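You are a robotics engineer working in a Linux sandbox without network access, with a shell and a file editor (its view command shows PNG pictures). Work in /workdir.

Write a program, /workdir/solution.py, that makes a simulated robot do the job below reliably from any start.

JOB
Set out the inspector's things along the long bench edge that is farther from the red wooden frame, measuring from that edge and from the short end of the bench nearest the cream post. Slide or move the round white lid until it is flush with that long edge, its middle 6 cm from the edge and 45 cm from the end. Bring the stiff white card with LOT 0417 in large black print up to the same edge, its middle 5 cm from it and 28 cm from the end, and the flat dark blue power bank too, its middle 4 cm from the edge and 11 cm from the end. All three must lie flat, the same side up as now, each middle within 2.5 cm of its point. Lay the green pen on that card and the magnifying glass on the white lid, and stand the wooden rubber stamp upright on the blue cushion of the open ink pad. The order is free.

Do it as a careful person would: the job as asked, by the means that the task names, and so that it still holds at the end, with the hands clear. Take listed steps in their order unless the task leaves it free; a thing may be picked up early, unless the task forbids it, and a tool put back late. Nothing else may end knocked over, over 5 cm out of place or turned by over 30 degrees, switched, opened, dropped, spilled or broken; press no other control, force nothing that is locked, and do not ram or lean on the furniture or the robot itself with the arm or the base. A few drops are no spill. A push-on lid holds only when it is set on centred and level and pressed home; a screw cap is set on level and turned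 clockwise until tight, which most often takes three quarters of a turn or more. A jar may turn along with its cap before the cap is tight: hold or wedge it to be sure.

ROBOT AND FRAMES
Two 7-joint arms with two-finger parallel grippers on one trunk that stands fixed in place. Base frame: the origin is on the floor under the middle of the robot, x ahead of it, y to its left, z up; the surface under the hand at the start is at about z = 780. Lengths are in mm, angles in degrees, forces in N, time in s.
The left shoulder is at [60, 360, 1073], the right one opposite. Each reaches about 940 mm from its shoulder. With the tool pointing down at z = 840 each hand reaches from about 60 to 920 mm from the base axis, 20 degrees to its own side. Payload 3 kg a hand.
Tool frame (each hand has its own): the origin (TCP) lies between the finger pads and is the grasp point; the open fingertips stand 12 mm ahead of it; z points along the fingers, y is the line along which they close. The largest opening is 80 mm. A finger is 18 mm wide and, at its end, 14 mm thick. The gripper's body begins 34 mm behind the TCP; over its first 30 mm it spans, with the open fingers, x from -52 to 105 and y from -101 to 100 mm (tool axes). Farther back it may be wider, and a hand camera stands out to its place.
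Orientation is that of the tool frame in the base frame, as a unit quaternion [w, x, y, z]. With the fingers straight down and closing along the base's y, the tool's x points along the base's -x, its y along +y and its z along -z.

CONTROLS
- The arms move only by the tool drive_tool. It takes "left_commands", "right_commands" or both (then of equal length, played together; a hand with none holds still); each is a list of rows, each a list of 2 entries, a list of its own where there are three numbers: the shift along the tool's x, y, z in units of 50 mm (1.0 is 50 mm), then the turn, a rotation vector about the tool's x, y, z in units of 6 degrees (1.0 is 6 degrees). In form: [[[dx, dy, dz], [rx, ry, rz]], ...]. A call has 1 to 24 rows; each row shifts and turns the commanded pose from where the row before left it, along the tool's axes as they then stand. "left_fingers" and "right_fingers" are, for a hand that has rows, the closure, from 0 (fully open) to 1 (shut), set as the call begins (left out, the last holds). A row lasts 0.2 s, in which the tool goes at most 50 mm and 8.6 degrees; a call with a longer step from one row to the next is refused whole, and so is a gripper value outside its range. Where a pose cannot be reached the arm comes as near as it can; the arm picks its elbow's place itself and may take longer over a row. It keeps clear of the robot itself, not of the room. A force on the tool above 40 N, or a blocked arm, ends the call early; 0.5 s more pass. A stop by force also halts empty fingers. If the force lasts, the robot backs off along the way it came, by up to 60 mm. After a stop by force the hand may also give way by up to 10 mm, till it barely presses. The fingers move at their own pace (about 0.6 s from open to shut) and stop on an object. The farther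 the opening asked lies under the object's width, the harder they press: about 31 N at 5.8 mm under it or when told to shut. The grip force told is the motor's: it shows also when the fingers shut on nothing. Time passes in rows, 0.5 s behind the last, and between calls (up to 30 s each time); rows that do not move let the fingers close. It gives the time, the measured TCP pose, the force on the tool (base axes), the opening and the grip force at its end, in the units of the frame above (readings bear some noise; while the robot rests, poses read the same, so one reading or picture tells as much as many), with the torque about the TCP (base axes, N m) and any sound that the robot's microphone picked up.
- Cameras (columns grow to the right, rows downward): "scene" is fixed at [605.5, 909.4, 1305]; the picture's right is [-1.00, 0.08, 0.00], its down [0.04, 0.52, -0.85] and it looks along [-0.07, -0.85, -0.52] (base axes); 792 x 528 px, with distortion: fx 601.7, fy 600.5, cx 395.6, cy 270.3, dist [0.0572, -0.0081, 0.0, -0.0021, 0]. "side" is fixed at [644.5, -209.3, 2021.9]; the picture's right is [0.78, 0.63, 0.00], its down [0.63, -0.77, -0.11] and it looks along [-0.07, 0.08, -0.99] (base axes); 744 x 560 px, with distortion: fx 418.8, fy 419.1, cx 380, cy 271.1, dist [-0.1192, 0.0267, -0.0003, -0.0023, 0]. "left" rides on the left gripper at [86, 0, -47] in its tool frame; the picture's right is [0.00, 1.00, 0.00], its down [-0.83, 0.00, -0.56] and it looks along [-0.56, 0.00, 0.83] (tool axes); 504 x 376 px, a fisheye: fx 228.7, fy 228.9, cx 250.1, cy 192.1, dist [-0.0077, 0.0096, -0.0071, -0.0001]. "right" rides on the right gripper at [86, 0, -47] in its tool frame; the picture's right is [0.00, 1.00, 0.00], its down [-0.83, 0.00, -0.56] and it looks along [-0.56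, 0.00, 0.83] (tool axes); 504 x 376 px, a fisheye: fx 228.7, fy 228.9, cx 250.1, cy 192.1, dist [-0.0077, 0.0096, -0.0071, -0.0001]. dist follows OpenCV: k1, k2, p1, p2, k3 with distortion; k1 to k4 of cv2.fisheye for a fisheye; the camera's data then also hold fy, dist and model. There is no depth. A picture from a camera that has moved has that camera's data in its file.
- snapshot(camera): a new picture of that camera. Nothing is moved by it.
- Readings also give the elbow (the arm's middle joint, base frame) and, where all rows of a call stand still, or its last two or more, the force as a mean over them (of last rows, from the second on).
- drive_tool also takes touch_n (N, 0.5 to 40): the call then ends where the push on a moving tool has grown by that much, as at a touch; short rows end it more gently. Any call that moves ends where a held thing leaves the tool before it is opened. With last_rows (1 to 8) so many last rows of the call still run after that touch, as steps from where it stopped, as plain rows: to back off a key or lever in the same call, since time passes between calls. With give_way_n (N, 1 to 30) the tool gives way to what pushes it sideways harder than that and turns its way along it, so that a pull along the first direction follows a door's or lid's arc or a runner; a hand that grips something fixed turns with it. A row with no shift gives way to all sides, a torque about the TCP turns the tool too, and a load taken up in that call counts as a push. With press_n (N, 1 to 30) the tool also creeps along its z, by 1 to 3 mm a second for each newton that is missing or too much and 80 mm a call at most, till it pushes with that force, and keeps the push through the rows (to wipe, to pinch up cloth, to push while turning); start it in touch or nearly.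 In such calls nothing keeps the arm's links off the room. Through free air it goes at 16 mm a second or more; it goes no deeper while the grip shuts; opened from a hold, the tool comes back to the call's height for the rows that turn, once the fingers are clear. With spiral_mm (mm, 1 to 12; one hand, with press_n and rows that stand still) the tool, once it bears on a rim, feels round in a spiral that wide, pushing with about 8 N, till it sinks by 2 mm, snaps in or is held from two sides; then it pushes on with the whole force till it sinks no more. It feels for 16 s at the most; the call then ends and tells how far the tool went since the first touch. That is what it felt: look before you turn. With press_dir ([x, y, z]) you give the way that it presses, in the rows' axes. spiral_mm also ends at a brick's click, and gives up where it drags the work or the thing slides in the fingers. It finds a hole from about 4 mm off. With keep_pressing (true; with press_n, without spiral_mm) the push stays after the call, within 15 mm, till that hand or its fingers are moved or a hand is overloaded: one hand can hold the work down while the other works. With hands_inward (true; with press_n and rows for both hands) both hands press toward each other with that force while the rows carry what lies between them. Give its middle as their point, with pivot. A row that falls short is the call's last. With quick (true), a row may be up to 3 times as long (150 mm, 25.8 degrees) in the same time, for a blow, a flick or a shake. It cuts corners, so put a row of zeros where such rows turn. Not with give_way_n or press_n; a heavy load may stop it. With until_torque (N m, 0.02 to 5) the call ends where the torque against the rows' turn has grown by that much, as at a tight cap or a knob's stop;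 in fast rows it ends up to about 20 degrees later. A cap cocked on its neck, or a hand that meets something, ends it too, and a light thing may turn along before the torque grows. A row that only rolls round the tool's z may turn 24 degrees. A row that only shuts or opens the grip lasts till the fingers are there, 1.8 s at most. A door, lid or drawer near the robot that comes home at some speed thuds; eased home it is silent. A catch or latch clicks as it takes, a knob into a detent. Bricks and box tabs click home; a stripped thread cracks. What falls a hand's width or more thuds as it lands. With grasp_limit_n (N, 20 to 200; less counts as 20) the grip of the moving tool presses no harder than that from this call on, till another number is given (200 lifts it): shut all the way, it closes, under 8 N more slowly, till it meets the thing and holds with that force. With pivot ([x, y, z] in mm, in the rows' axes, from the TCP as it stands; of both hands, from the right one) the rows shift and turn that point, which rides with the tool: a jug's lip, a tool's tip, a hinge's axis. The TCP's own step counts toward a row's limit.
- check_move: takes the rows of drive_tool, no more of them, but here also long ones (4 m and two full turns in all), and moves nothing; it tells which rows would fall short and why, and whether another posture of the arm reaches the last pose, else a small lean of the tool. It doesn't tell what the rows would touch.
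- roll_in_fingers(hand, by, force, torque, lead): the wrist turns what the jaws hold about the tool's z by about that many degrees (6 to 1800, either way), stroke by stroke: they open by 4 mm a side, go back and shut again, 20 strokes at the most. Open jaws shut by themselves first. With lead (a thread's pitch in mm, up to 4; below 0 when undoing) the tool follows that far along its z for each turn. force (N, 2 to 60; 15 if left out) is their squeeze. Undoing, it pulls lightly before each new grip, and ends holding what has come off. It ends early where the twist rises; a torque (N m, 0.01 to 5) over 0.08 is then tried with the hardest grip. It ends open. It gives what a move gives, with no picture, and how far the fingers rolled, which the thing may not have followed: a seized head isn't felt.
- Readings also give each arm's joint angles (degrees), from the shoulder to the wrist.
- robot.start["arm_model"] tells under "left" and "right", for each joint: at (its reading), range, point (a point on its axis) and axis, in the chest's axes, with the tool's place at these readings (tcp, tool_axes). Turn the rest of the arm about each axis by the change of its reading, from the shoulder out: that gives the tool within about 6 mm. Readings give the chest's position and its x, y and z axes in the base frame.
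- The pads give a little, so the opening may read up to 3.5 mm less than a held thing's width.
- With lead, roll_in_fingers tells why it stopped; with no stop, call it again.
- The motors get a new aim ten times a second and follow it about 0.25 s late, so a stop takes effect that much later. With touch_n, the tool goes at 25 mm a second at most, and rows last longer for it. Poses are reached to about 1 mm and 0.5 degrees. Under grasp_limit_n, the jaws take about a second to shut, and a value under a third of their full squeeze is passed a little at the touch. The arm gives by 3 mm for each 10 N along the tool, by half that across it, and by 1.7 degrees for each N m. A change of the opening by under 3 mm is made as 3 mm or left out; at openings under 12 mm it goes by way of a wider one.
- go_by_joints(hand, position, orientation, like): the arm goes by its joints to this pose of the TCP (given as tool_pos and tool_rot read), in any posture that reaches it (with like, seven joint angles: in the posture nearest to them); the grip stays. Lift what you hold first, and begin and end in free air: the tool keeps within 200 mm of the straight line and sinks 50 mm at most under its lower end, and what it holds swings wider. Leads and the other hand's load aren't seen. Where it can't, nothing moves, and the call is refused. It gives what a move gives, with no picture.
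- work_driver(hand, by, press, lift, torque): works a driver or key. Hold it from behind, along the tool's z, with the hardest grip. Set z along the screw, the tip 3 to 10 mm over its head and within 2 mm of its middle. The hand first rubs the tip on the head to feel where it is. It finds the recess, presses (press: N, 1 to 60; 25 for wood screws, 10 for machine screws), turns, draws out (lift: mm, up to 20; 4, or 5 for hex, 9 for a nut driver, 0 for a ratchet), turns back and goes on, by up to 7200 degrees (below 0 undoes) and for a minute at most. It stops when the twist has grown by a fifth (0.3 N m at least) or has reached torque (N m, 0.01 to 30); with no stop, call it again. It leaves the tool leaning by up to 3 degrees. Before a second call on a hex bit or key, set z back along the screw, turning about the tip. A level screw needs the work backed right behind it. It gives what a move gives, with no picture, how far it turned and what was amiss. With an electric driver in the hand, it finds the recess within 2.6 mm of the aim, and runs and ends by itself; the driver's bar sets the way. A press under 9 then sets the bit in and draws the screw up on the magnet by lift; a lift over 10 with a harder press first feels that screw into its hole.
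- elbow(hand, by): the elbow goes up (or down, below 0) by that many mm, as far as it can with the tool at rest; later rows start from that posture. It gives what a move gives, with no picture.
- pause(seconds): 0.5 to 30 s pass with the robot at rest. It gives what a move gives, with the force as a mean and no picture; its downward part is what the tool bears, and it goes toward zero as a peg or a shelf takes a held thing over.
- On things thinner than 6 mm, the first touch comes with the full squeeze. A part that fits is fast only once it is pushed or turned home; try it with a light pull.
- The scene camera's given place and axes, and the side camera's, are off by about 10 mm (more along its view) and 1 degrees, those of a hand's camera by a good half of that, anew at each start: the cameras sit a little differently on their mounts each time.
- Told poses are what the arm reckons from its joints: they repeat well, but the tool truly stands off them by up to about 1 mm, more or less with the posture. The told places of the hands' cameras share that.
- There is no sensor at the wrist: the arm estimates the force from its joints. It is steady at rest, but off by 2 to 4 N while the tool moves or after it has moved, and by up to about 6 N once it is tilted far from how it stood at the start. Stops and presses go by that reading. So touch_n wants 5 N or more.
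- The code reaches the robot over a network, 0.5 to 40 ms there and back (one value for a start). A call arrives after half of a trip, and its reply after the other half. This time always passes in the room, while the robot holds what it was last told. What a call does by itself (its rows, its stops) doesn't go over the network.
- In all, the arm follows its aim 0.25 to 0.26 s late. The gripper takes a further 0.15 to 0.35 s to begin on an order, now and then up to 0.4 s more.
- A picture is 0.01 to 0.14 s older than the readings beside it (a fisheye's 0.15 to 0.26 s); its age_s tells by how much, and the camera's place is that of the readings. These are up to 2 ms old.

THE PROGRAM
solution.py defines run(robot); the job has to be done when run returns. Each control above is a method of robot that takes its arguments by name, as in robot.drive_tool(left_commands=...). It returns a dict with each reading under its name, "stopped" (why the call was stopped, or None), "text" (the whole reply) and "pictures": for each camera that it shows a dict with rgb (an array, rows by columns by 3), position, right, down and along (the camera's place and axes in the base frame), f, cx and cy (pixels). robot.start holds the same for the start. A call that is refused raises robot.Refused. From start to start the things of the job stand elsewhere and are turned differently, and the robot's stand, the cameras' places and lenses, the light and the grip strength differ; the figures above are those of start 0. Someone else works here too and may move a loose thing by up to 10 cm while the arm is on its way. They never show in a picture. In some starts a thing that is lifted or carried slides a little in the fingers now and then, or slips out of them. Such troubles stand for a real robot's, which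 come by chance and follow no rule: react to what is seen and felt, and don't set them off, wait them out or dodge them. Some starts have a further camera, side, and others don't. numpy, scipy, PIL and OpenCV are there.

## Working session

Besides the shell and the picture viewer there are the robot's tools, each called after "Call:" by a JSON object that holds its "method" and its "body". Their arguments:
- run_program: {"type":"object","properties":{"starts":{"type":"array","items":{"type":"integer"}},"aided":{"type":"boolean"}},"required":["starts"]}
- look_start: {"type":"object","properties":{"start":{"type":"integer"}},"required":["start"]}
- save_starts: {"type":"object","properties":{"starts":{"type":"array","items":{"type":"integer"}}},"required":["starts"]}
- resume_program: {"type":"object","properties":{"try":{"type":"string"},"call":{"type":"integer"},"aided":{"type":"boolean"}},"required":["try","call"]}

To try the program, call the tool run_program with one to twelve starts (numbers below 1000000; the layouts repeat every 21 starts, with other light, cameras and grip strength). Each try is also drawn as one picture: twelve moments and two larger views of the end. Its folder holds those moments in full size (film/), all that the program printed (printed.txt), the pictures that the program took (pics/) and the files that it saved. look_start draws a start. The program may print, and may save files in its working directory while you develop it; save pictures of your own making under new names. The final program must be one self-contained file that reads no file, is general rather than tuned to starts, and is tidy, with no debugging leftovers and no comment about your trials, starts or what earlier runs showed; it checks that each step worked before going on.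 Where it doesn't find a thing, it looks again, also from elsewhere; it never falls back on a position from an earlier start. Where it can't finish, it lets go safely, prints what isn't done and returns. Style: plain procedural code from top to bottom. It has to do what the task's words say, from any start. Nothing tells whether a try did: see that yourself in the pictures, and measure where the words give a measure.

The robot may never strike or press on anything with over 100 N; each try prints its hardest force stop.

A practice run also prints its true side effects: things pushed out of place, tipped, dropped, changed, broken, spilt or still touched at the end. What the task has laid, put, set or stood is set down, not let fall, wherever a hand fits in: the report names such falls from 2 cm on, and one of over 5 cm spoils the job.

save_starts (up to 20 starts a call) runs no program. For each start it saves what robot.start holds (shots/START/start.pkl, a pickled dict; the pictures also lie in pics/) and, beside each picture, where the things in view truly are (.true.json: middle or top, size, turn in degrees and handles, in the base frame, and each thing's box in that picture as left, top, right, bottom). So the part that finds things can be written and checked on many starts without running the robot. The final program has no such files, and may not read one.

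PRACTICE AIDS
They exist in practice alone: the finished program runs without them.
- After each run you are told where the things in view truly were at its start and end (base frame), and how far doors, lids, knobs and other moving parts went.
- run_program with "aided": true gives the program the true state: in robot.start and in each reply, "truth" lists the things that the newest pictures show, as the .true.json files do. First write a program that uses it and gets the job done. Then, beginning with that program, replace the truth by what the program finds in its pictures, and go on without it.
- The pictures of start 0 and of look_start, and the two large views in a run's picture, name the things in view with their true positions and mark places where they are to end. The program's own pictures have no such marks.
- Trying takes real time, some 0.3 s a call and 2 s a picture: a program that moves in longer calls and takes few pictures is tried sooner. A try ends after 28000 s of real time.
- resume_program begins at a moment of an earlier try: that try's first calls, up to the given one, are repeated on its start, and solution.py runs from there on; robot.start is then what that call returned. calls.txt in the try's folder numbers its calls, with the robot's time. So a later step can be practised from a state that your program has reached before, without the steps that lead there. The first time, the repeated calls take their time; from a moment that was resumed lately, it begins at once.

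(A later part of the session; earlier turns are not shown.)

Call:
{"method": "run_program", "body": {"starts": [58,59,60,61,62,63,64,65,66,67,68,69], "aided": true}}

```text
start 58: the program ran to its end; ended at 422 s after 203 calls; force stops 0; side effects: none; picture: runs/020_start58/film.png
truly, at the start (base frame, mm): lid middle [600.0, 90.0, 785.0], turned 90.0 degrees; bare bench strip top [530.0, -120.0, 780.0], turned 90.0 degrees; inspection card middle [661.0, 356.0, 780.0], turned 90.0 degrees; power bank middle [525.0, 405.0, 787.0], turned 90.0 degrees; pen middle [501.0, -173.0, 785.0], turned -12.0 degrees; magnifying glass middle [530.0, -529.0, 789.0], turned 138.0 degrees; rubber stamp middle [494.0, -289.0, 819.0], turned 39.0 degrees; ink pad top [636.0, -60.0, 794.0], turned 90.0 degrees; green-slip bag middle [735.0, -52.0, 895.0], turned 90.0 degrees; ink pad middle [600.0, -60.0, 788.0], turned 90.0 degrees; steel bowl middle [780.0, -260.0, 809.0], turned 90.0 degrees; rejected pin middle [766.0, -260.0, 788.0], turned 84.0 degrees; rejected pin middle [780.0, -258.0, 788.0], turned -85.0 degrees; rejected pin middle [794.0, -263.0, 788.0], turned 98.0 degrees; blue-slip bag middle [735.0, 112.0, 910.0], turned 90.0 degrees; large pin bag middle [825.0, -458.0, 910.0], turned 90.0 degrees
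truly, at the end (base frame, mm): lid middle [462.0, 49.0, 785.0], turned 91.0 degrees; bare bench strip top [530.0, -120.0, 780.0], turned 90.0 degrees; inspection card middle [452.0, 218.0, 780.0], turned 92.0 degrees; power bank middle [441.0, 388.0, 787.0], turned 90.0 degrees; pen middle [447.0, 221.0, 785.0], turned -88.0 degrees; magnifying glass middle [460.0, 39.0, 798.0], turned 75.0 degrees; rubber stamp middle [630.0, -66.0, 833.0], turned 84.0 degrees; ink pad top [636.0, -60.0, 794.0], turned 90.0 degrees; stud bag middle [518.0, -897.0, 880.0], turned 90.0 degrees
truly, parts that move: fan rotor turns from 0 (shut) to 360 (open) degrees: -0 at the start, -0 to -0 on the way, -0 at the end
All six things are set out.
calls 203 time 421.8 tries [5, 3, 5, 2, 2, 2] searches 0

start 59: the program ran to its end; ended at 343 s after 169 calls; force stops 0; side effects: none; picture: runs/020_start59/film.png
truly, at the start (base frame, mm): lid middle [550.0, 90.0, 785.0], turned 90.0 degrees; bare bench strip top [480.0, -120.0, 780.0], turned 90.0 degrees; inspection card middle [398.0, 294.0, 780.0], turned 90.0 degrees; power bank middle [542.0, 333.0, 787.0], turned 90.0 degrees; pen middle [390.0, -130.0, 785.0], turned 90.0 degrees; magnifying glass middle [525.0, -318.0, 789.0], turned 7.0 degrees; rubber stamp middle [609.0, -212.0, 819.0], turned -55.0 degrees; ink pad top [586.0, -60.0, 794.0], turned 90.0 degrees; green-slip bag middle [685.0, -53.0, 895.0], turned 90.0 degrees; ink pad middle [550.0, -60.0, 788.0], turned 90.0 degrees; blue-slip bag middle [685.0, 111.0, 910.0], turned 90.0 degrees; steel bowl middle [730.0, -260.0, 809.0], turned 90.0 degrees; rejected pin middle [716.0, -260.0, 788.0], turned 84.0 degrees; black desk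 fan plug middle [844.0, 255.0, 915.0], turned 90.0 degrees; rejected pin middle [730.0, -258.0, 788.0], turned -85.0 degrees; rejected pin middle [744.0, -263.0, 788.0], turned 98.0 degrees
truly, at the end (base frame, mm): lid middle [411.0, 47.0, 785.0], turned 90.0 degrees; bare bench strip top [480.0, -120.0, 780.0], turned 90.0 degrees; inspection card middle [401.0, 218.0, 780.0], turned 90.0 degrees; power bank middle [391.0, 388.0, 787.0], turned 90.0 degrees; pen middle [402.0, 219.0, 786.0], turned 90.0 degrees; magnifying glass middle [408.0, 41.0, 798.0], turned 60.0 degrees; rubber stamp middle [582.0, -60.0, 833.0], turned -87.0 degrees; ink pad top [586.0, -60.0, 794.0], turned 90.0 degrees; stud bag middle [467.0, -897.0, 880.0], turned 90.0 degrees; collar bag middle [667.0, -699.0, 815.0], turned 90.0 degrees; blue rag middle [679.0, -721.0, 813.0], its own corners [[742.0, -817.0, 783.0], [767.0, -658.0, 781.0], [630.0, -631.0, 796.0], [592.0, -778.0, 782.0]], 68% lying open
All six things are set out.
calls 169 time 343.1 tries [5, 2, 4, 2, 2, 2] searches 0

start 60: the program ran to its end; ended at 439 s after 207 calls; force stops 0; side effects: none; picture: runs/020_start60/film.png
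truly, at the start (base frame, mm): lid middle [550.0, 90.0, 785.0], turned 90.0 degrees; bare bench strip top [480.0, -120.0, 780.0], turned 90.0 degrees; inspection card middle [407.0, 376.0, 780.0], turned 90.0 degrees; power bank middle [556.0, 233.0, 787.0], turned 90.0 degrees; pen middle [417.0, -160.0, 785.0], turned -158.0 degrees; magnifying glass middle [530.0, -302.0, 789.0], turned -174.0 degrees; rubber stamp middle [420.0, -59.0, 819.0], turned 170.0 degrees; ink pad top [586.0, -60.0, 794.0], turned 90.0 degrees; green-slip bag middle [685.0, -52.0, 895.0], turned 90.0 degrees; blue-slip bag middle [685.0, 112.0, 910.0], turned 90.0 degrees; ink pad middle [550.0, -60.0, 788.0], turned 90.0 degrees; steel bowl middle [730.0, -260.0, 809.0], turned 90.0 degrees; black desk fan cord middle [875.0, 253.0, 813.0]; rejected pin middle [716.0, -260.0, 788.0], turned 84.0 degrees; rejected pin middle [730.0, -258.0, 788.0], turned -85.0 degrees; rejected pin middle [744.0, -263.0, 788.0], turned 98.0 degrees
truly, at the end (base frame, mm): lid middle [412.0, 48.0, 785.0], turned 92.0 degrees; bare bench strip top [480.0, -120.0, 780.0], turned 90.0 degrees; inspection card middle [401.0, 215.0, 780.0], turned 91.0 degrees; power bank middle [390.0, 398.0, 787.0], turned 90.0 degrees; pen middle [402.0, 215.0, 786.0], turned -89.0 degrees; magnifying glass middle [418.0, 53.0, 798.0], turned -135.0 degrees; rubber stamp middle [579.0, -59.0, 833.0], turned -92.0 degrees; ink pad top [586.0, -60.0, 794.0], turned 90.0 degrees; stud bag middle [468.0, -897.0, 880.0], turned 90.0 degrees; collar bag middle [667.0, -698.0, 815.0], turned 90.0 degrees; blue rag middle [679.0, -720.0, 813.0], its own corners [[742.0, -817.0, 783.0], [767.0, -657.0, 781.0], [630.0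, -631.0, 796.0], [592.0, -777.0, 782.0]], 68% lying open
truly, parts that move: fan rotor turns from 0 (shut) to 360 (open) degrees: -0 at the start, -0 to -0 on the way, -0 at the end
All six things are set out.
calls 207 time 439.3 tries [6, 2, 4, 4, 4, 2] searches 1

start 61: the program ran to its end; ended at 337 s after 162 calls; force stops 0; side effects: none; picture: runs/020_start61/film.png
truly, at the start (base frame, mm): lid middle [750.0, 90.0, 785.0], turned 90.0 degrees; bare bench strip top [680.0, -120.0, 780.0], turned 90.0 degrees; inspection card middle [610.0, 325.0, 780.0], turned 90.0 degrees; power bank middle [777.0, 252.0, 787.0], turned 90.0 degrees; pen middle [747.0, -162.0, 785.0], turned 12.0 degrees; magnifying glass middle [635.0, -382.0, 789.0], turned 145.0 degrees; rubber stamp middle [630.0, -136.0, 819.0], turned 94.0 degrees; ink pad top [786.0, -60.0, 794.0], turned 90.0 degrees; ink pad middle [750.0, -60.0, 788.0], turned 90.0 degrees; green-slip bag middle [885.0, -53.0, 895.0], turned 90.0 degrees; steel bowl middle [930.0, -260.0, 809.0], turned 90.0 degrees; rejected pin middle [916.0, -260.0, 788.0], turned 84.0 degrees; rejected pin middle [930.0, -258.0, 788.0], turned -85.0 degrees; blue-slip bag middle [885.0, 111.0, 910.0], turned 90.0 degrees; rejected pin middle [944.0, -263.0, 788.0], turned 98.0 degrees
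truly, at the end (base frame, mm): lid middle [615.0, 48.0, 785.0], turned 90.0 degrees; bare bench strip top [680.0, -120.0, 780.0], turned 90.0 degrees; inspection card middle [603.0, 218.0, 780.0], turned 90.0 degrees; power bank middle [592.0, 387.0, 787.0], turned 90.0 degrees; pen middle [602.0, 216.0, 785.0], turned 90.0 degrees; magnifying glass middle [613.0, 38.0, 798.0], turned 75.0 degrees; rubber stamp middle [780.0, -60.0, 833.0], turned 90.0 degrees; ink pad top [786.0, -60.0, 794.0], turned 90.0 degrees
truly, parts that move: fan rotor turns from 0 (shut) to 360 (open) degrees: -0 at the start, -0 to -0 on the way, -0 at the end
All six things are set out.
calls 162 time 336.9 tries [4, 2, 4, 2, 2, 2] searches 0

start 62: the program ran to its end; ended at 355 s after 179 calls; force stops 0; side effects: none; picture: runs/020_start62/film.png
truly, at the start (base frame, mm): lid middle [600.0, 90.0, 785.0], turned 90.0 degrees; bare bench strip top [530.0, -120.0, 780.0], turned 90.0 degrees; inspection card middle [536.0, 226.0, 780.0], turned 90.0 degrees; power bank middle [582.0, 432.0, 787.0], turned 90.0 degrees; pen middle [509.0, -230.0, 785.0], turned -134.0 degrees; magnifying glass middle [559.0, -400.0, 789.0], turned -22.0 degrees; rubber stamp middle [620.0, -214.0, 819.0], turned -133.0 degrees; ink pad top [574.0, -35.0, 794.0], turned -164.0 degrees; green-slip bag middle [735.0, -52.0, 895.0], turned 90.0 degrees; ink pad middle [584.0, -70.0, 788.0], turned -164.0 degrees; steel bowl middle [780.0, -260.0, 809.0], turned 90.0 degrees; rejected pin middle [766.0, -260.0, 788.0], turned 84.0 degrees; rejected pin middle [780.0, -258.0, 788.0], turned -85.0 degrees; blue-slip bag middle [735.0, 112.0, 910.0], turned 90.0 degrees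; rejected pin middle [794.0, -263.0, 788.0], turned 98.0 degrees; large pin bag middle [825.0, -458.0, 910.0], turned 90.0 degrees
truly, at the end (base frame, mm): lid middle [463.0, 47.0, 785.0], turned 90.0 degrees; bare bench strip top [530.0, -120.0, 780.0], turned 90.0 degrees; inspection card middle [453.0, 217.0, 780.0], turned 90.0 degrees; power bank middle [440.0, 388.0, 787.0], turned 90.0 degrees; pen middle [451.0, 220.0, 786.0], turned -90.0 degrees; magnifying glass middle [459.0, 42.0, 798.0], turned 60.0 degrees; rubber stamp middle [571.0, -34.0, 833.0], turned -161.0 degrees; ink pad top [574.0, -35.0, 794.0], turned -164.0 degrees; stud bag middle [518.0, -897.0, 880.0], turned 90.0 degrees
All six things are set out.
calls 179 time 355.3 tries [5, 2, 3, 2, 3, 2] searches 0

start 63: the program ran to its end; ended at 362 s after 180 calls; force stops 0; side effects: none; picture: runs/020_start63/film.png
truly, at the start (base frame, mm): lid middle [750.0, 90.0, 785.0], turned 90.0 degrees; bare bench strip top [680.0, -120.0, 780.0], turned 90.0 degrees; inspection card middle [650.0, 262.0, 780.0], turned 90.0 degrees; power bank middle [792.0, 408.0, 787.0], turned 90.0 degrees; pen middle [605.0, -119.0, 785.0], turned -107.0 degrees; magnifying glass middle [644.0, -377.0, 789.0], turned 65.0 degrees; rubber stamp middle [780.0, -305.0, 819.0], turned -44.0 degrees; ink pad top [786.0, -60.0, 794.0], turned 90.0 degrees; ink pad middle [750.0, -60.0, 788.0], turned 90.0 degrees; green-slip bag middle [885.0, -52.0, 895.0], turned 90.0 degrees; blue-slip bag middle [885.0, 112.0, 910.0], turned 90.0 degrees; rejected pin middle [916.0, -260.0, 788.0], turned 84.0 degrees; steel bowl middle [930.0, -260.0, 809.0], turned 90.0 degrees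; rejected pin middle [930.0, -258.0, 788.0], turned -85.0 degrees
truly, at the end (base frame, mm): lid middle [613.0, 50.0, 785.0], turned 91.0 degrees; bare bench strip top [680.0, -120.0, 780.0], turned 90.0 degrees; inspection card middle [600.0, 220.0, 780.0], turned 90.0 degrees; power bank middle [591.0, 390.0, 787.0], turned 90.0 degrees; pen middle [596.0, 221.0, 785.0], turned -90.0 degrees; magnifying glass middle [609.0, 41.0, 798.0], turned 60.0 degrees; rubber stamp middle [783.0, -59.0, 833.0], turned -93.0 degrees; ink pad top [786.0, -60.0, 794.0], turned 90.0 degrees
truly, parts that move: fan rotor turns from 0 (shut) to 360 (open) degrees: -0 at the start, -0 to -0 on the way, -0 at the end
All six things are set out.
calls 180 time 362.0 tries [6, 2, 4, 2, 2, 2] searches 0

start 64: the program ran to its end; ended at 336 s after 160 calls; force stops 0; side effects: none; picture: runs/020_start64/film.png
truly, at the start (base frame, mm): lid middle [500.0, 90.0, 785.0], turned 90.0 degrees; bare bench strip top [430.0, -120.0, 780.0], turned 90.0 degrees; inspection card middle [406.0, 334.0, 780.0], turned 90.0 degrees; power bank middle [531.0, 325.0, 787.0], turned 90.0 degrees; pen middle [363.0, -109.0, 785.0], turned 60.0 degrees; magnifying glass middle [373.0, -472.0, 789.0], turned -158.0 degrees; rubber stamp middle [495.0, -321.0, 819.0], turned -148.0 degrees; ink pad top [515.0, -70.0, 794.0], turned 170.0 degrees; green-slip bag middle [635.0, -53.0, 895.0], turned 90.0 degrees; black desk fan plug middle [794.0, 255.0, 915.0], turned 90.0 degrees; ink pad middle [509.0, -106.0, 788.0], turned 170.0 degrees; steel bowl middle [680.0, -260.0, 809.0], turned 90.0 degrees; blue-slip bag middle [635.0, 111.0, 910.0], turned 90.0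 degrees; rejected pin middle [666.0, -260.0, 788.0], turned 84.0 degrees; rejected pin middle [680.0, -258.0, 788.0], turned -85.0 degrees; rejected pin middle [694.0, -263.0, 788.0], turned 98.0 degrees
truly, at the end (base frame, mm): lid middle [361.0, 48.0, 785.0], turned 90.0 degrees; bare bench strip top [430.0, -120.0, 780.0], turned 90.0 degrees; inspection card middle [350.0, 218.0, 780.0], turned 91.0 degrees; power bank middle [341.0, 390.0, 787.0], turned 90.0 degrees; pen middle [353.0, 218.0, 786.0], turned 90.0 degrees; magnifying glass middle [366.0, 59.0, 798.0], turned -105.0 degrees; rubber stamp middle [515.0, -71.0, 833.0], turned 174.0 degrees; ink pad top [515.0, -70.0, 794.0], turned 170.0 degrees; stud bag middle [417.0, -897.0, 880.0], turned 90.0 degrees; collar bag middle [617.0, -699.0, 815.0], turned 90.0 degrees; blue rag middle [629.0, -721.0, 813.0], its own corners [[692.0, -817.0, 783.0], [717.0, -658.0, 781.0], [580.0, -631.0, 796.0], [542.0, -778.0, 782.0]], 68% lying open; white rag middle [689.0, -633.0, 796.0], its own corners [[765.0, -576.0, 781.0], [764.0, -577.0, 783.0], [604.0, -609.0, 815.0], [601.0, -610.0, 807.0]], 39% lying open; large pin bag middle [724.0, -459.0, 910.0], turned 90.0 degrees
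All six things are set out.
calls 160 time 335.7 tries [4, 2, 4, 2, 2, 2] searches 0

start 65: the program ran to its end; ended at 616 s after 268 calls; force stops 0; side effects: none; picture: runs/020_start65/film.png
truly, at the start (base frame, mm): lid middle [750.0, 90.0, 785.0], turned 90.0 degrees; bare bench strip top [680.0, -120.0, 780.0], turned 90.0 degrees; inspection card middle [579.0, 317.0, 780.0], turned 90.0 degrees; power bank middle [666.0, 329.0, 787.0], turned 90.0 degrees; pen middle [701.0, -177.0, 785.0], turned -21.0 degrees; magnifying glass middle [661.0, -404.0, 789.0], turned 19.0 degrees; rubber stamp middle [754.0, -266.0, 819.0], turned 179.0 degrees; ink pad top [786.0, -60.0, 794.0], turned 90.0 degrees; ink pad middle [750.0, -60.0, 788.0], turned 90.0 degrees; green-slip bag middle [885.0, -52.0, 895.0], turned 90.0 degrees; rejected pin middle [916.0, -260.0, 788.0], turned 84.0 degrees; blue-slip bag middle [885.0, 112.0, 910.0], turned 90.0 degrees; steel bowl middle [930.0, -260.0, 809.0], turned 90.0 degrees
truly, at the end (base frame, mm): lid middle [613.0, 49.0, 785.0], turned 92.0 degrees; bare bench strip top [680.0, -120.0, 780.0], turned 90.0 degrees; inspection card middle [602.0, 218.0, 780.0], turned 91.0 degrees; power bank middle [590.0, 388.0, 787.0], turned 90.0 degrees; pen middle [605.0, 214.0, 785.0], turned 91.0 degrees; magnifying glass middle [606.0, 42.0, 798.0], turned 60.0 degrees; rubber stamp middle [754.0, -266.0, 819.0], turned 179.0 degrees; ink pad top [786.0, -60.0, 794.0], turned 90.0 degrees
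Not done: stamp
calls 268 time 615.8 tries [5, 4, 3, 2, 2, 24] searches 24

start 66: the program ran to its end; ended at 382 s after 182 calls; force stops 0; side effects: none; picture: runs/020_start66/film.png
truly, at the start (base frame, mm): lid middle [600.0, 40.0, 785.0], turned 90.0 degrees; bare bench strip top [530.0, -170.0, 780.0], turned 90.0 degrees; inspection card middle [627.0, 320.0, 780.0], turned 90.0 degrees; power bank middle [542.0, 341.0, 787.0], turned 90.0 degrees; pen middle [555.0, -263.0, 785.0], turned 109.0 degrees; magnifying glass middle [580.0, -529.0, 789.0], turned 148.0 degrees; rubber stamp middle [490.0, -299.0, 819.0], turned -83.0 degrees; ink pad top [636.0, -110.0, 794.0], turned 90.0 degrees; blue-slip bag middle [735.0, 62.0, 910.0], turned 90.0 degrees; black desk fan plug middle [894.0, 205.0, 915.0], turned 90.0 degrees; black desk fan cord middle [925.0, 203.0, 813.0]; green-slip bag middle [735.0, -102.0, 895.0], turned 90.0 degrees; ink pad middle [600.0, -110.0, 788.0], turned 90.0 degrees; steel bowl middle [780.0, -310.0, 809.0], turned 90.0 degrees; rejected pin middle [766.0, -310.0, 788.0], turned 84.0 degrees; rejected pin middle [780.0, -308.0, 788.0], turned -85.0 degrees
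truly, at the end (base frame, mm): lid middle [462.0, -1.0, 785.0], turned 91.0 degrees; bare bench strip top [530.0, -170.0, 780.0], turned 90.0 degrees; inspection card middle [453.0, 167.0, 780.0], turned 91.0 degrees; power bank middle [439.0, 338.0, 787.0], turned 90.0 degrees; pen middle [453.0, 165.0, 786.0], turned 92.0 degrees; magnifying glass middle [458.0, -9.0, 798.0], turned 75.0 degrees; rubber stamp middle [628.0, -108.0, 833.0], turned -93.0 degrees; ink pad top [636.0, -110.0, 794.0], turned 90.0 degrees
truly, parts that move: fan rotor turns from 0 (shut) to 360 (open) degrees: -0 at the start, -0 to -0 on the way, -0 at the end
All six things are set out.
calls 182 time 381.5 tries [4, 4, 4, 2, 2, 2] searches 0

start 67: the program ran to its end; ended at 393 s after 192 calls; force stops 0; side effects: none; picture: runs/020_start67/film.png
truly, at the start (base frame, mm): lid middle [650.0, 90.0, 785.0], turned 90.0 degrees; bare bench strip top [580.0, -120.0, 780.0], turned 90.0 degrees; inspection card middle [677.0, 227.0, 780.0], turned 90.0 degrees; power bank middle [708.0, 375.0, 787.0], turned 90.0 degrees; pen middle [521.0, -114.0, 785.0], turned 115.0 degrees; magnifying glass middle [603.0, -470.0, 789.0], turned 90.0 degrees; rubber stamp middle [680.0, -246.0, 819.0], turned 126.0 degrees; ink pad top [648.0, -135.0, 794.0], turned -7.0 degrees; blue-slip bag middle [785.0, 112.0, 910.0], turned 90.0 degrees; ink pad middle [652.0, -99.0, 788.0], turned -7.0 degrees; green-slip bag middle [785.0, -52.0, 895.0], turned 90.0 degrees; black desk fan plug middle [944.0, 255.0, 915.0], turned 90.0 degrees; steel bowl middle [830.0, -260.0, 809.0], turned 90.0 degrees
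truly, at the end (base frame, mm): lid middle [513.0, 51.0, 785.0], turned 92.0 degrees; bare bench strip top [580.0, -120.0, 780.0], turned 90.0 degrees; inspection card middle [502.0, 222.0, 780.0], turned 91.0 degrees; power bank middle [489.0, 392.0, 787.0], turned 90.0 degrees; pen middle [504.0, 224.0, 786.0], turned 91.0 degrees; magnifying glass middle [510.0, 45.0, 798.0], turned 75.0 degrees; rubber stamp middle [647.0, -135.0, 833.0], turned 174.0 degrees; ink pad top [648.0, -135.0, 794.0], turned -7.0 degrees; stud bag middle [568.0, -897.0, 880.0], turned 90.0 degrees
truly, parts that move: fan rotor turns from 0 (shut) to 360 (open) degrees: -0 at the start, -0 to -0 on the way, -0 at the end
All six things are set out.
calls 192 time 392.9 tries [6, 2, 5, 2, 2, 2] searches 0

start 68: the program ran to its end; ended at 391 s after 187 calls; force stops 0; side effects: none; picture: runs/020_start68/film.png
truly, at the start (base frame, mm): lid middle [550.0, 40.0, 785.0], turned 90.0 degrees; bare bench strip top [480.0, -170.0, 780.0], turned 90.0 degrees; inspection card middle [448.0, 325.0, 780.0], turned 90.0 degrees; power bank middle [526.0, 385.0, 787.0], turned 90.0 degrees; pen middle [418.0, -210.0, 785.0], turned -177.0 degrees; magnifying glass middle [453.0, -388.0, 789.0], turned 132.0 degrees; rubber stamp middle [607.0, -299.0, 819.0], turned -107.0 degrees; ink pad top [586.0, -110.0, 794.0], turned 90.0 degrees; ink pad middle [550.0, -110.0, 788.0], turned 90.0 degrees; green-slip bag middle [685.0, -103.0, 895.0], turned 90.0 degrees; blue-slip bag middle [685.0, 61.0, 910.0], turned 90.0 degrees; steel bowl middle [730.0, -310.0, 809.0], turned 90.0 degrees; rejected pin middle [716.0, -310.0, 788.0], turned 84.0 degrees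; rejected pin middle [730.0, -308.0, 788.0], turned -85.0 degrees; rejected pin middle [744.0, -313.0, 788.0], turned 98.0 degrees; black desk fan plug middle [844.0, 205.0, 915.0], turned 90.0 degrees
truly, at the end (base frame, mm): lid middle [412.0, -2.0, 785.0], turned 90.0 degrees; bare bench strip top [480.0, -170.0, 780.0], turned 90.0 degrees; inspection card middle [403.0, 169.0, 780.0], turned 90.0 degrees; power bank middle [392.0, 340.0, 787.0], turned 90.0 degrees; pen middle [404.0, 171.0, 786.0], turned 90.0 degrees; magnifying glass middle [415.0, -10.0, 798.0], turned 105.0 degrees; rubber stamp middle [582.0, -108.0, 833.0], turned -90.0 degrees; ink pad top [586.0, -110.0, 794.0], turned 90.0 degrees; stud bag middle [467.0, -947.0, 880.0], turned 90.0 degrees
All six things are set out.
calls 187 time 390.7 tries [6, 2, 5, 2, 2, 2] searches 0

start 69: the program ran to its end; ended at 448 s after 225 calls; force stops 0; side effects: none; picture: runs/020_start69/film.png
truly, at the start (base frame, mm): lid middle [600.0, 90.0, 785.0], turned 90.0 degrees; bare bench strip top [530.0, -120.0, 780.0], turned 90.0 degrees; inspection card middle [633.0, 357.0, 780.0], turned 90.0 degrees; power bank middle [518.0, 398.0, 787.0], turned 90.0 degrees; pen middle [474.0, -121.0, 785.0], turned 73.0 degrees; magnifying glass middle [483.0, -372.0, 789.0], turned 143.0 degrees; rubber stamp middle [585.0, -185.0, 819.0], turned -19.0 degrees; ink pad top [636.0, -60.0, 794.0], turned 90.0 degrees; green-slip bag middle [735.0, -53.0, 895.0], turned 90.0 degrees; ink pad middle [600.0, -60.0, 788.0], turned 90.0 degrees; steel bowl middle [780.0, -260.0, 809.0], turned 90.0 degrees; rejected pin middle [766.0, -260.0, 788.0], turned 84.0 degrees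; rejected pin middle [780.0, -258.0, 788.0], turned -85.0 degrees; blue-slip bag middle [735.0, 111.0, 910.0], turned 90.0 degrees; rejected pin middle [794.0, -263.0, 788.0], turned 98.0 degrees; black desk fan plug middle [894.0, 255.0, 915.0], turned 90.0 degrees
truly, at the end (base frame, mm): lid middle [464.0, 49.0, 785.0], turned 90.0 degrees; bare bench strip top [530.0, -120.0, 780.0], turned 90.0 degrees; inspection card middle [451.0, 219.0, 780.0], turned 90.0 degrees; power bank middle [440.0, 389.0, 787.0], turned 91.0 degrees; pen middle [453.0, 222.0, 785.0], turned 91.0 degrees; magnifying glass middle [469.0, 60.0, 798.0], turned -120.0 degrees; rubber stamp middle [634.0, -58.0, 833.0], turned 88.0 degrees; ink pad top [636.0, -60.0, 794.0], turned 90.0 degrees; stud bag middle [517.0, -897.0, 880.0], turned 90.0 degrees
truly, parts that move: fan rotor turns from 0 (shut) to 360 (open) degrees: -0 at the start, -0 to -0 on the way, -0 at the end
All six things are set out.
calls 225 time 448.0 tries [6, 2, 5, 3, 4, 2] searches 0
```

```bash
cd /workdir && python3 ev.py 020 | cut -c1-200; grep -n -A16 -m1 "PLAN stamp" runs/020_start65/dev.txt | cut -c1-200
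```

```text
58 OK   421.8   [5, 3, 5, 2, 2, 2]   | 74:power:SLIP
59 OK   343.1   [5, 2, 4, 2, 2, 2]   | 
60 OK   439.3   [6, 2, 4, 4, 4, 2] searches 1 | moved pen 89mm 0deg miss:lid
61 OK   336.9   [4, 2, 4, 2, 2, 2]   | 
62 OK   355.3   [5, 2, 3, 2, 3, 2]   | 132:magnifier:SLIP
63 OK   362.0   [6, 2, 4, 2, 2, 2]   | 
64 OK   335.7   [4, 2, 4, 2, 2, 2]   | 
65 Not done: stamp   615.8   [5, 4, 3, 2, 2, 24] searches 24 | miss:pen
66 OK   381.5   [4, 4, 4, 2, 2, 2]   | moved power bank 86mm 0deg
67 OK   392.9   [6, 2, 5, 2, 2, 2]   | 
68 OK   390.7   [6, 2, 5, 2, 2, 2]   | 
69 OK   448.0   [6, 2, 5, 3, 4, 2]   | 141:pen:SLIP 174:magnifier:SLIP
93:PLAN stamp right m12.9 c16.8 from [204.4 764.6] [ 59.4 102.8 -20. ] to [230.7 551.3] [ 73.4  20.  -20. ] spot [230.7 551.3] 95 ('route', [], 89) 1.1s
94-    84 t196 r n11 {'right_fingers': 0.30000000000000004} [ 752.8 -268.   905.3] F [-1.2  3.5  0.2] gap 55.8 q7 -101.7  
95-  look#13 stamp [203.3 762.7] z0 y179 e[-0.7  0.9]; pen MISSING
96-    86 t201 r n19 {'right_fingers': 0} [ 660.2 -174.7 1010.1] F [-1.8  2.5 -1.9] gap 79.9 q7 18.5  
97-  look#14 pen [152.5 673.7] z0 y339 e[1.5 0.9]
98-PLAN stamp right m12.9 c16.8 from [203.3 762.7] [ 59.4 104.3 -20. ] to [230.7 551.3] [ 73.4  20.  -20. ] spot [230.7 551.3] 95 ('route', [], 89) 0.9s
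99-    88 t207 r n19 {'right_fingers': 0.30000000000000004} [ 753.  -265.   904.7] F [-0.4  1.6  0.6] gap 55.8 q7 -103.2  
100-  look#15 stamp [203.  763.4] z0 y180 e[-1.   0.1]; pen MISSING
101-    90 t212 r n19 {'right_fingers': 0} [ 660.  -176.1 1009.5] F [ 1.   2.8 -0.8] gap 79.9 q7 18.2  
102-  look#16 pen [152.5 673.7] z0 y339 e[1.5 0.8]
103-PLAN stamp right m12.9 c16.8 from [203.  763.4] [ 59.4 104.9 -20. ] to [230.7 551.3] [ 73.4  20.  -20. ] spot [230.7 551.3] 95 ('route', [], 89) 0.7s
104-    92 t217 r n19 {'right_fingers': 0.30000000000000004} [ 753.9 -265.7  905.6] F [-0.9  3.   0.5] gap 55.8 q7 -103.7  
105-  look#17 stamp [203.3 762.9] z0 y179 e[-0.7  0.6]; pen MISSING
106-    94 t222 r n19 {'right_fingers': 0} [ 660.2 -176.5 1010.6] F [1.1 2.3 1. ] gap 79.9 q7 18.0  
107-  look#18 pen [152.6 673.4] z0 y339 e[1.6 1.1]
108-PLAN stamp right m12.9 c16.8 from [203.3 762.9] [ 59.4 104.4 -20. ] to [230.7 551.3] [ 73.4  20.  -20. ] spot [230.7 551.3] 95 ('route', [], 89) 0.8s
109-    96 t228 r n19 {'right_fingers': 0.30000000000000004} [ 753.1 -265.9  904.8] F [-1.7  2.8  1.2] gap 55.8 q7 -103.3  
```

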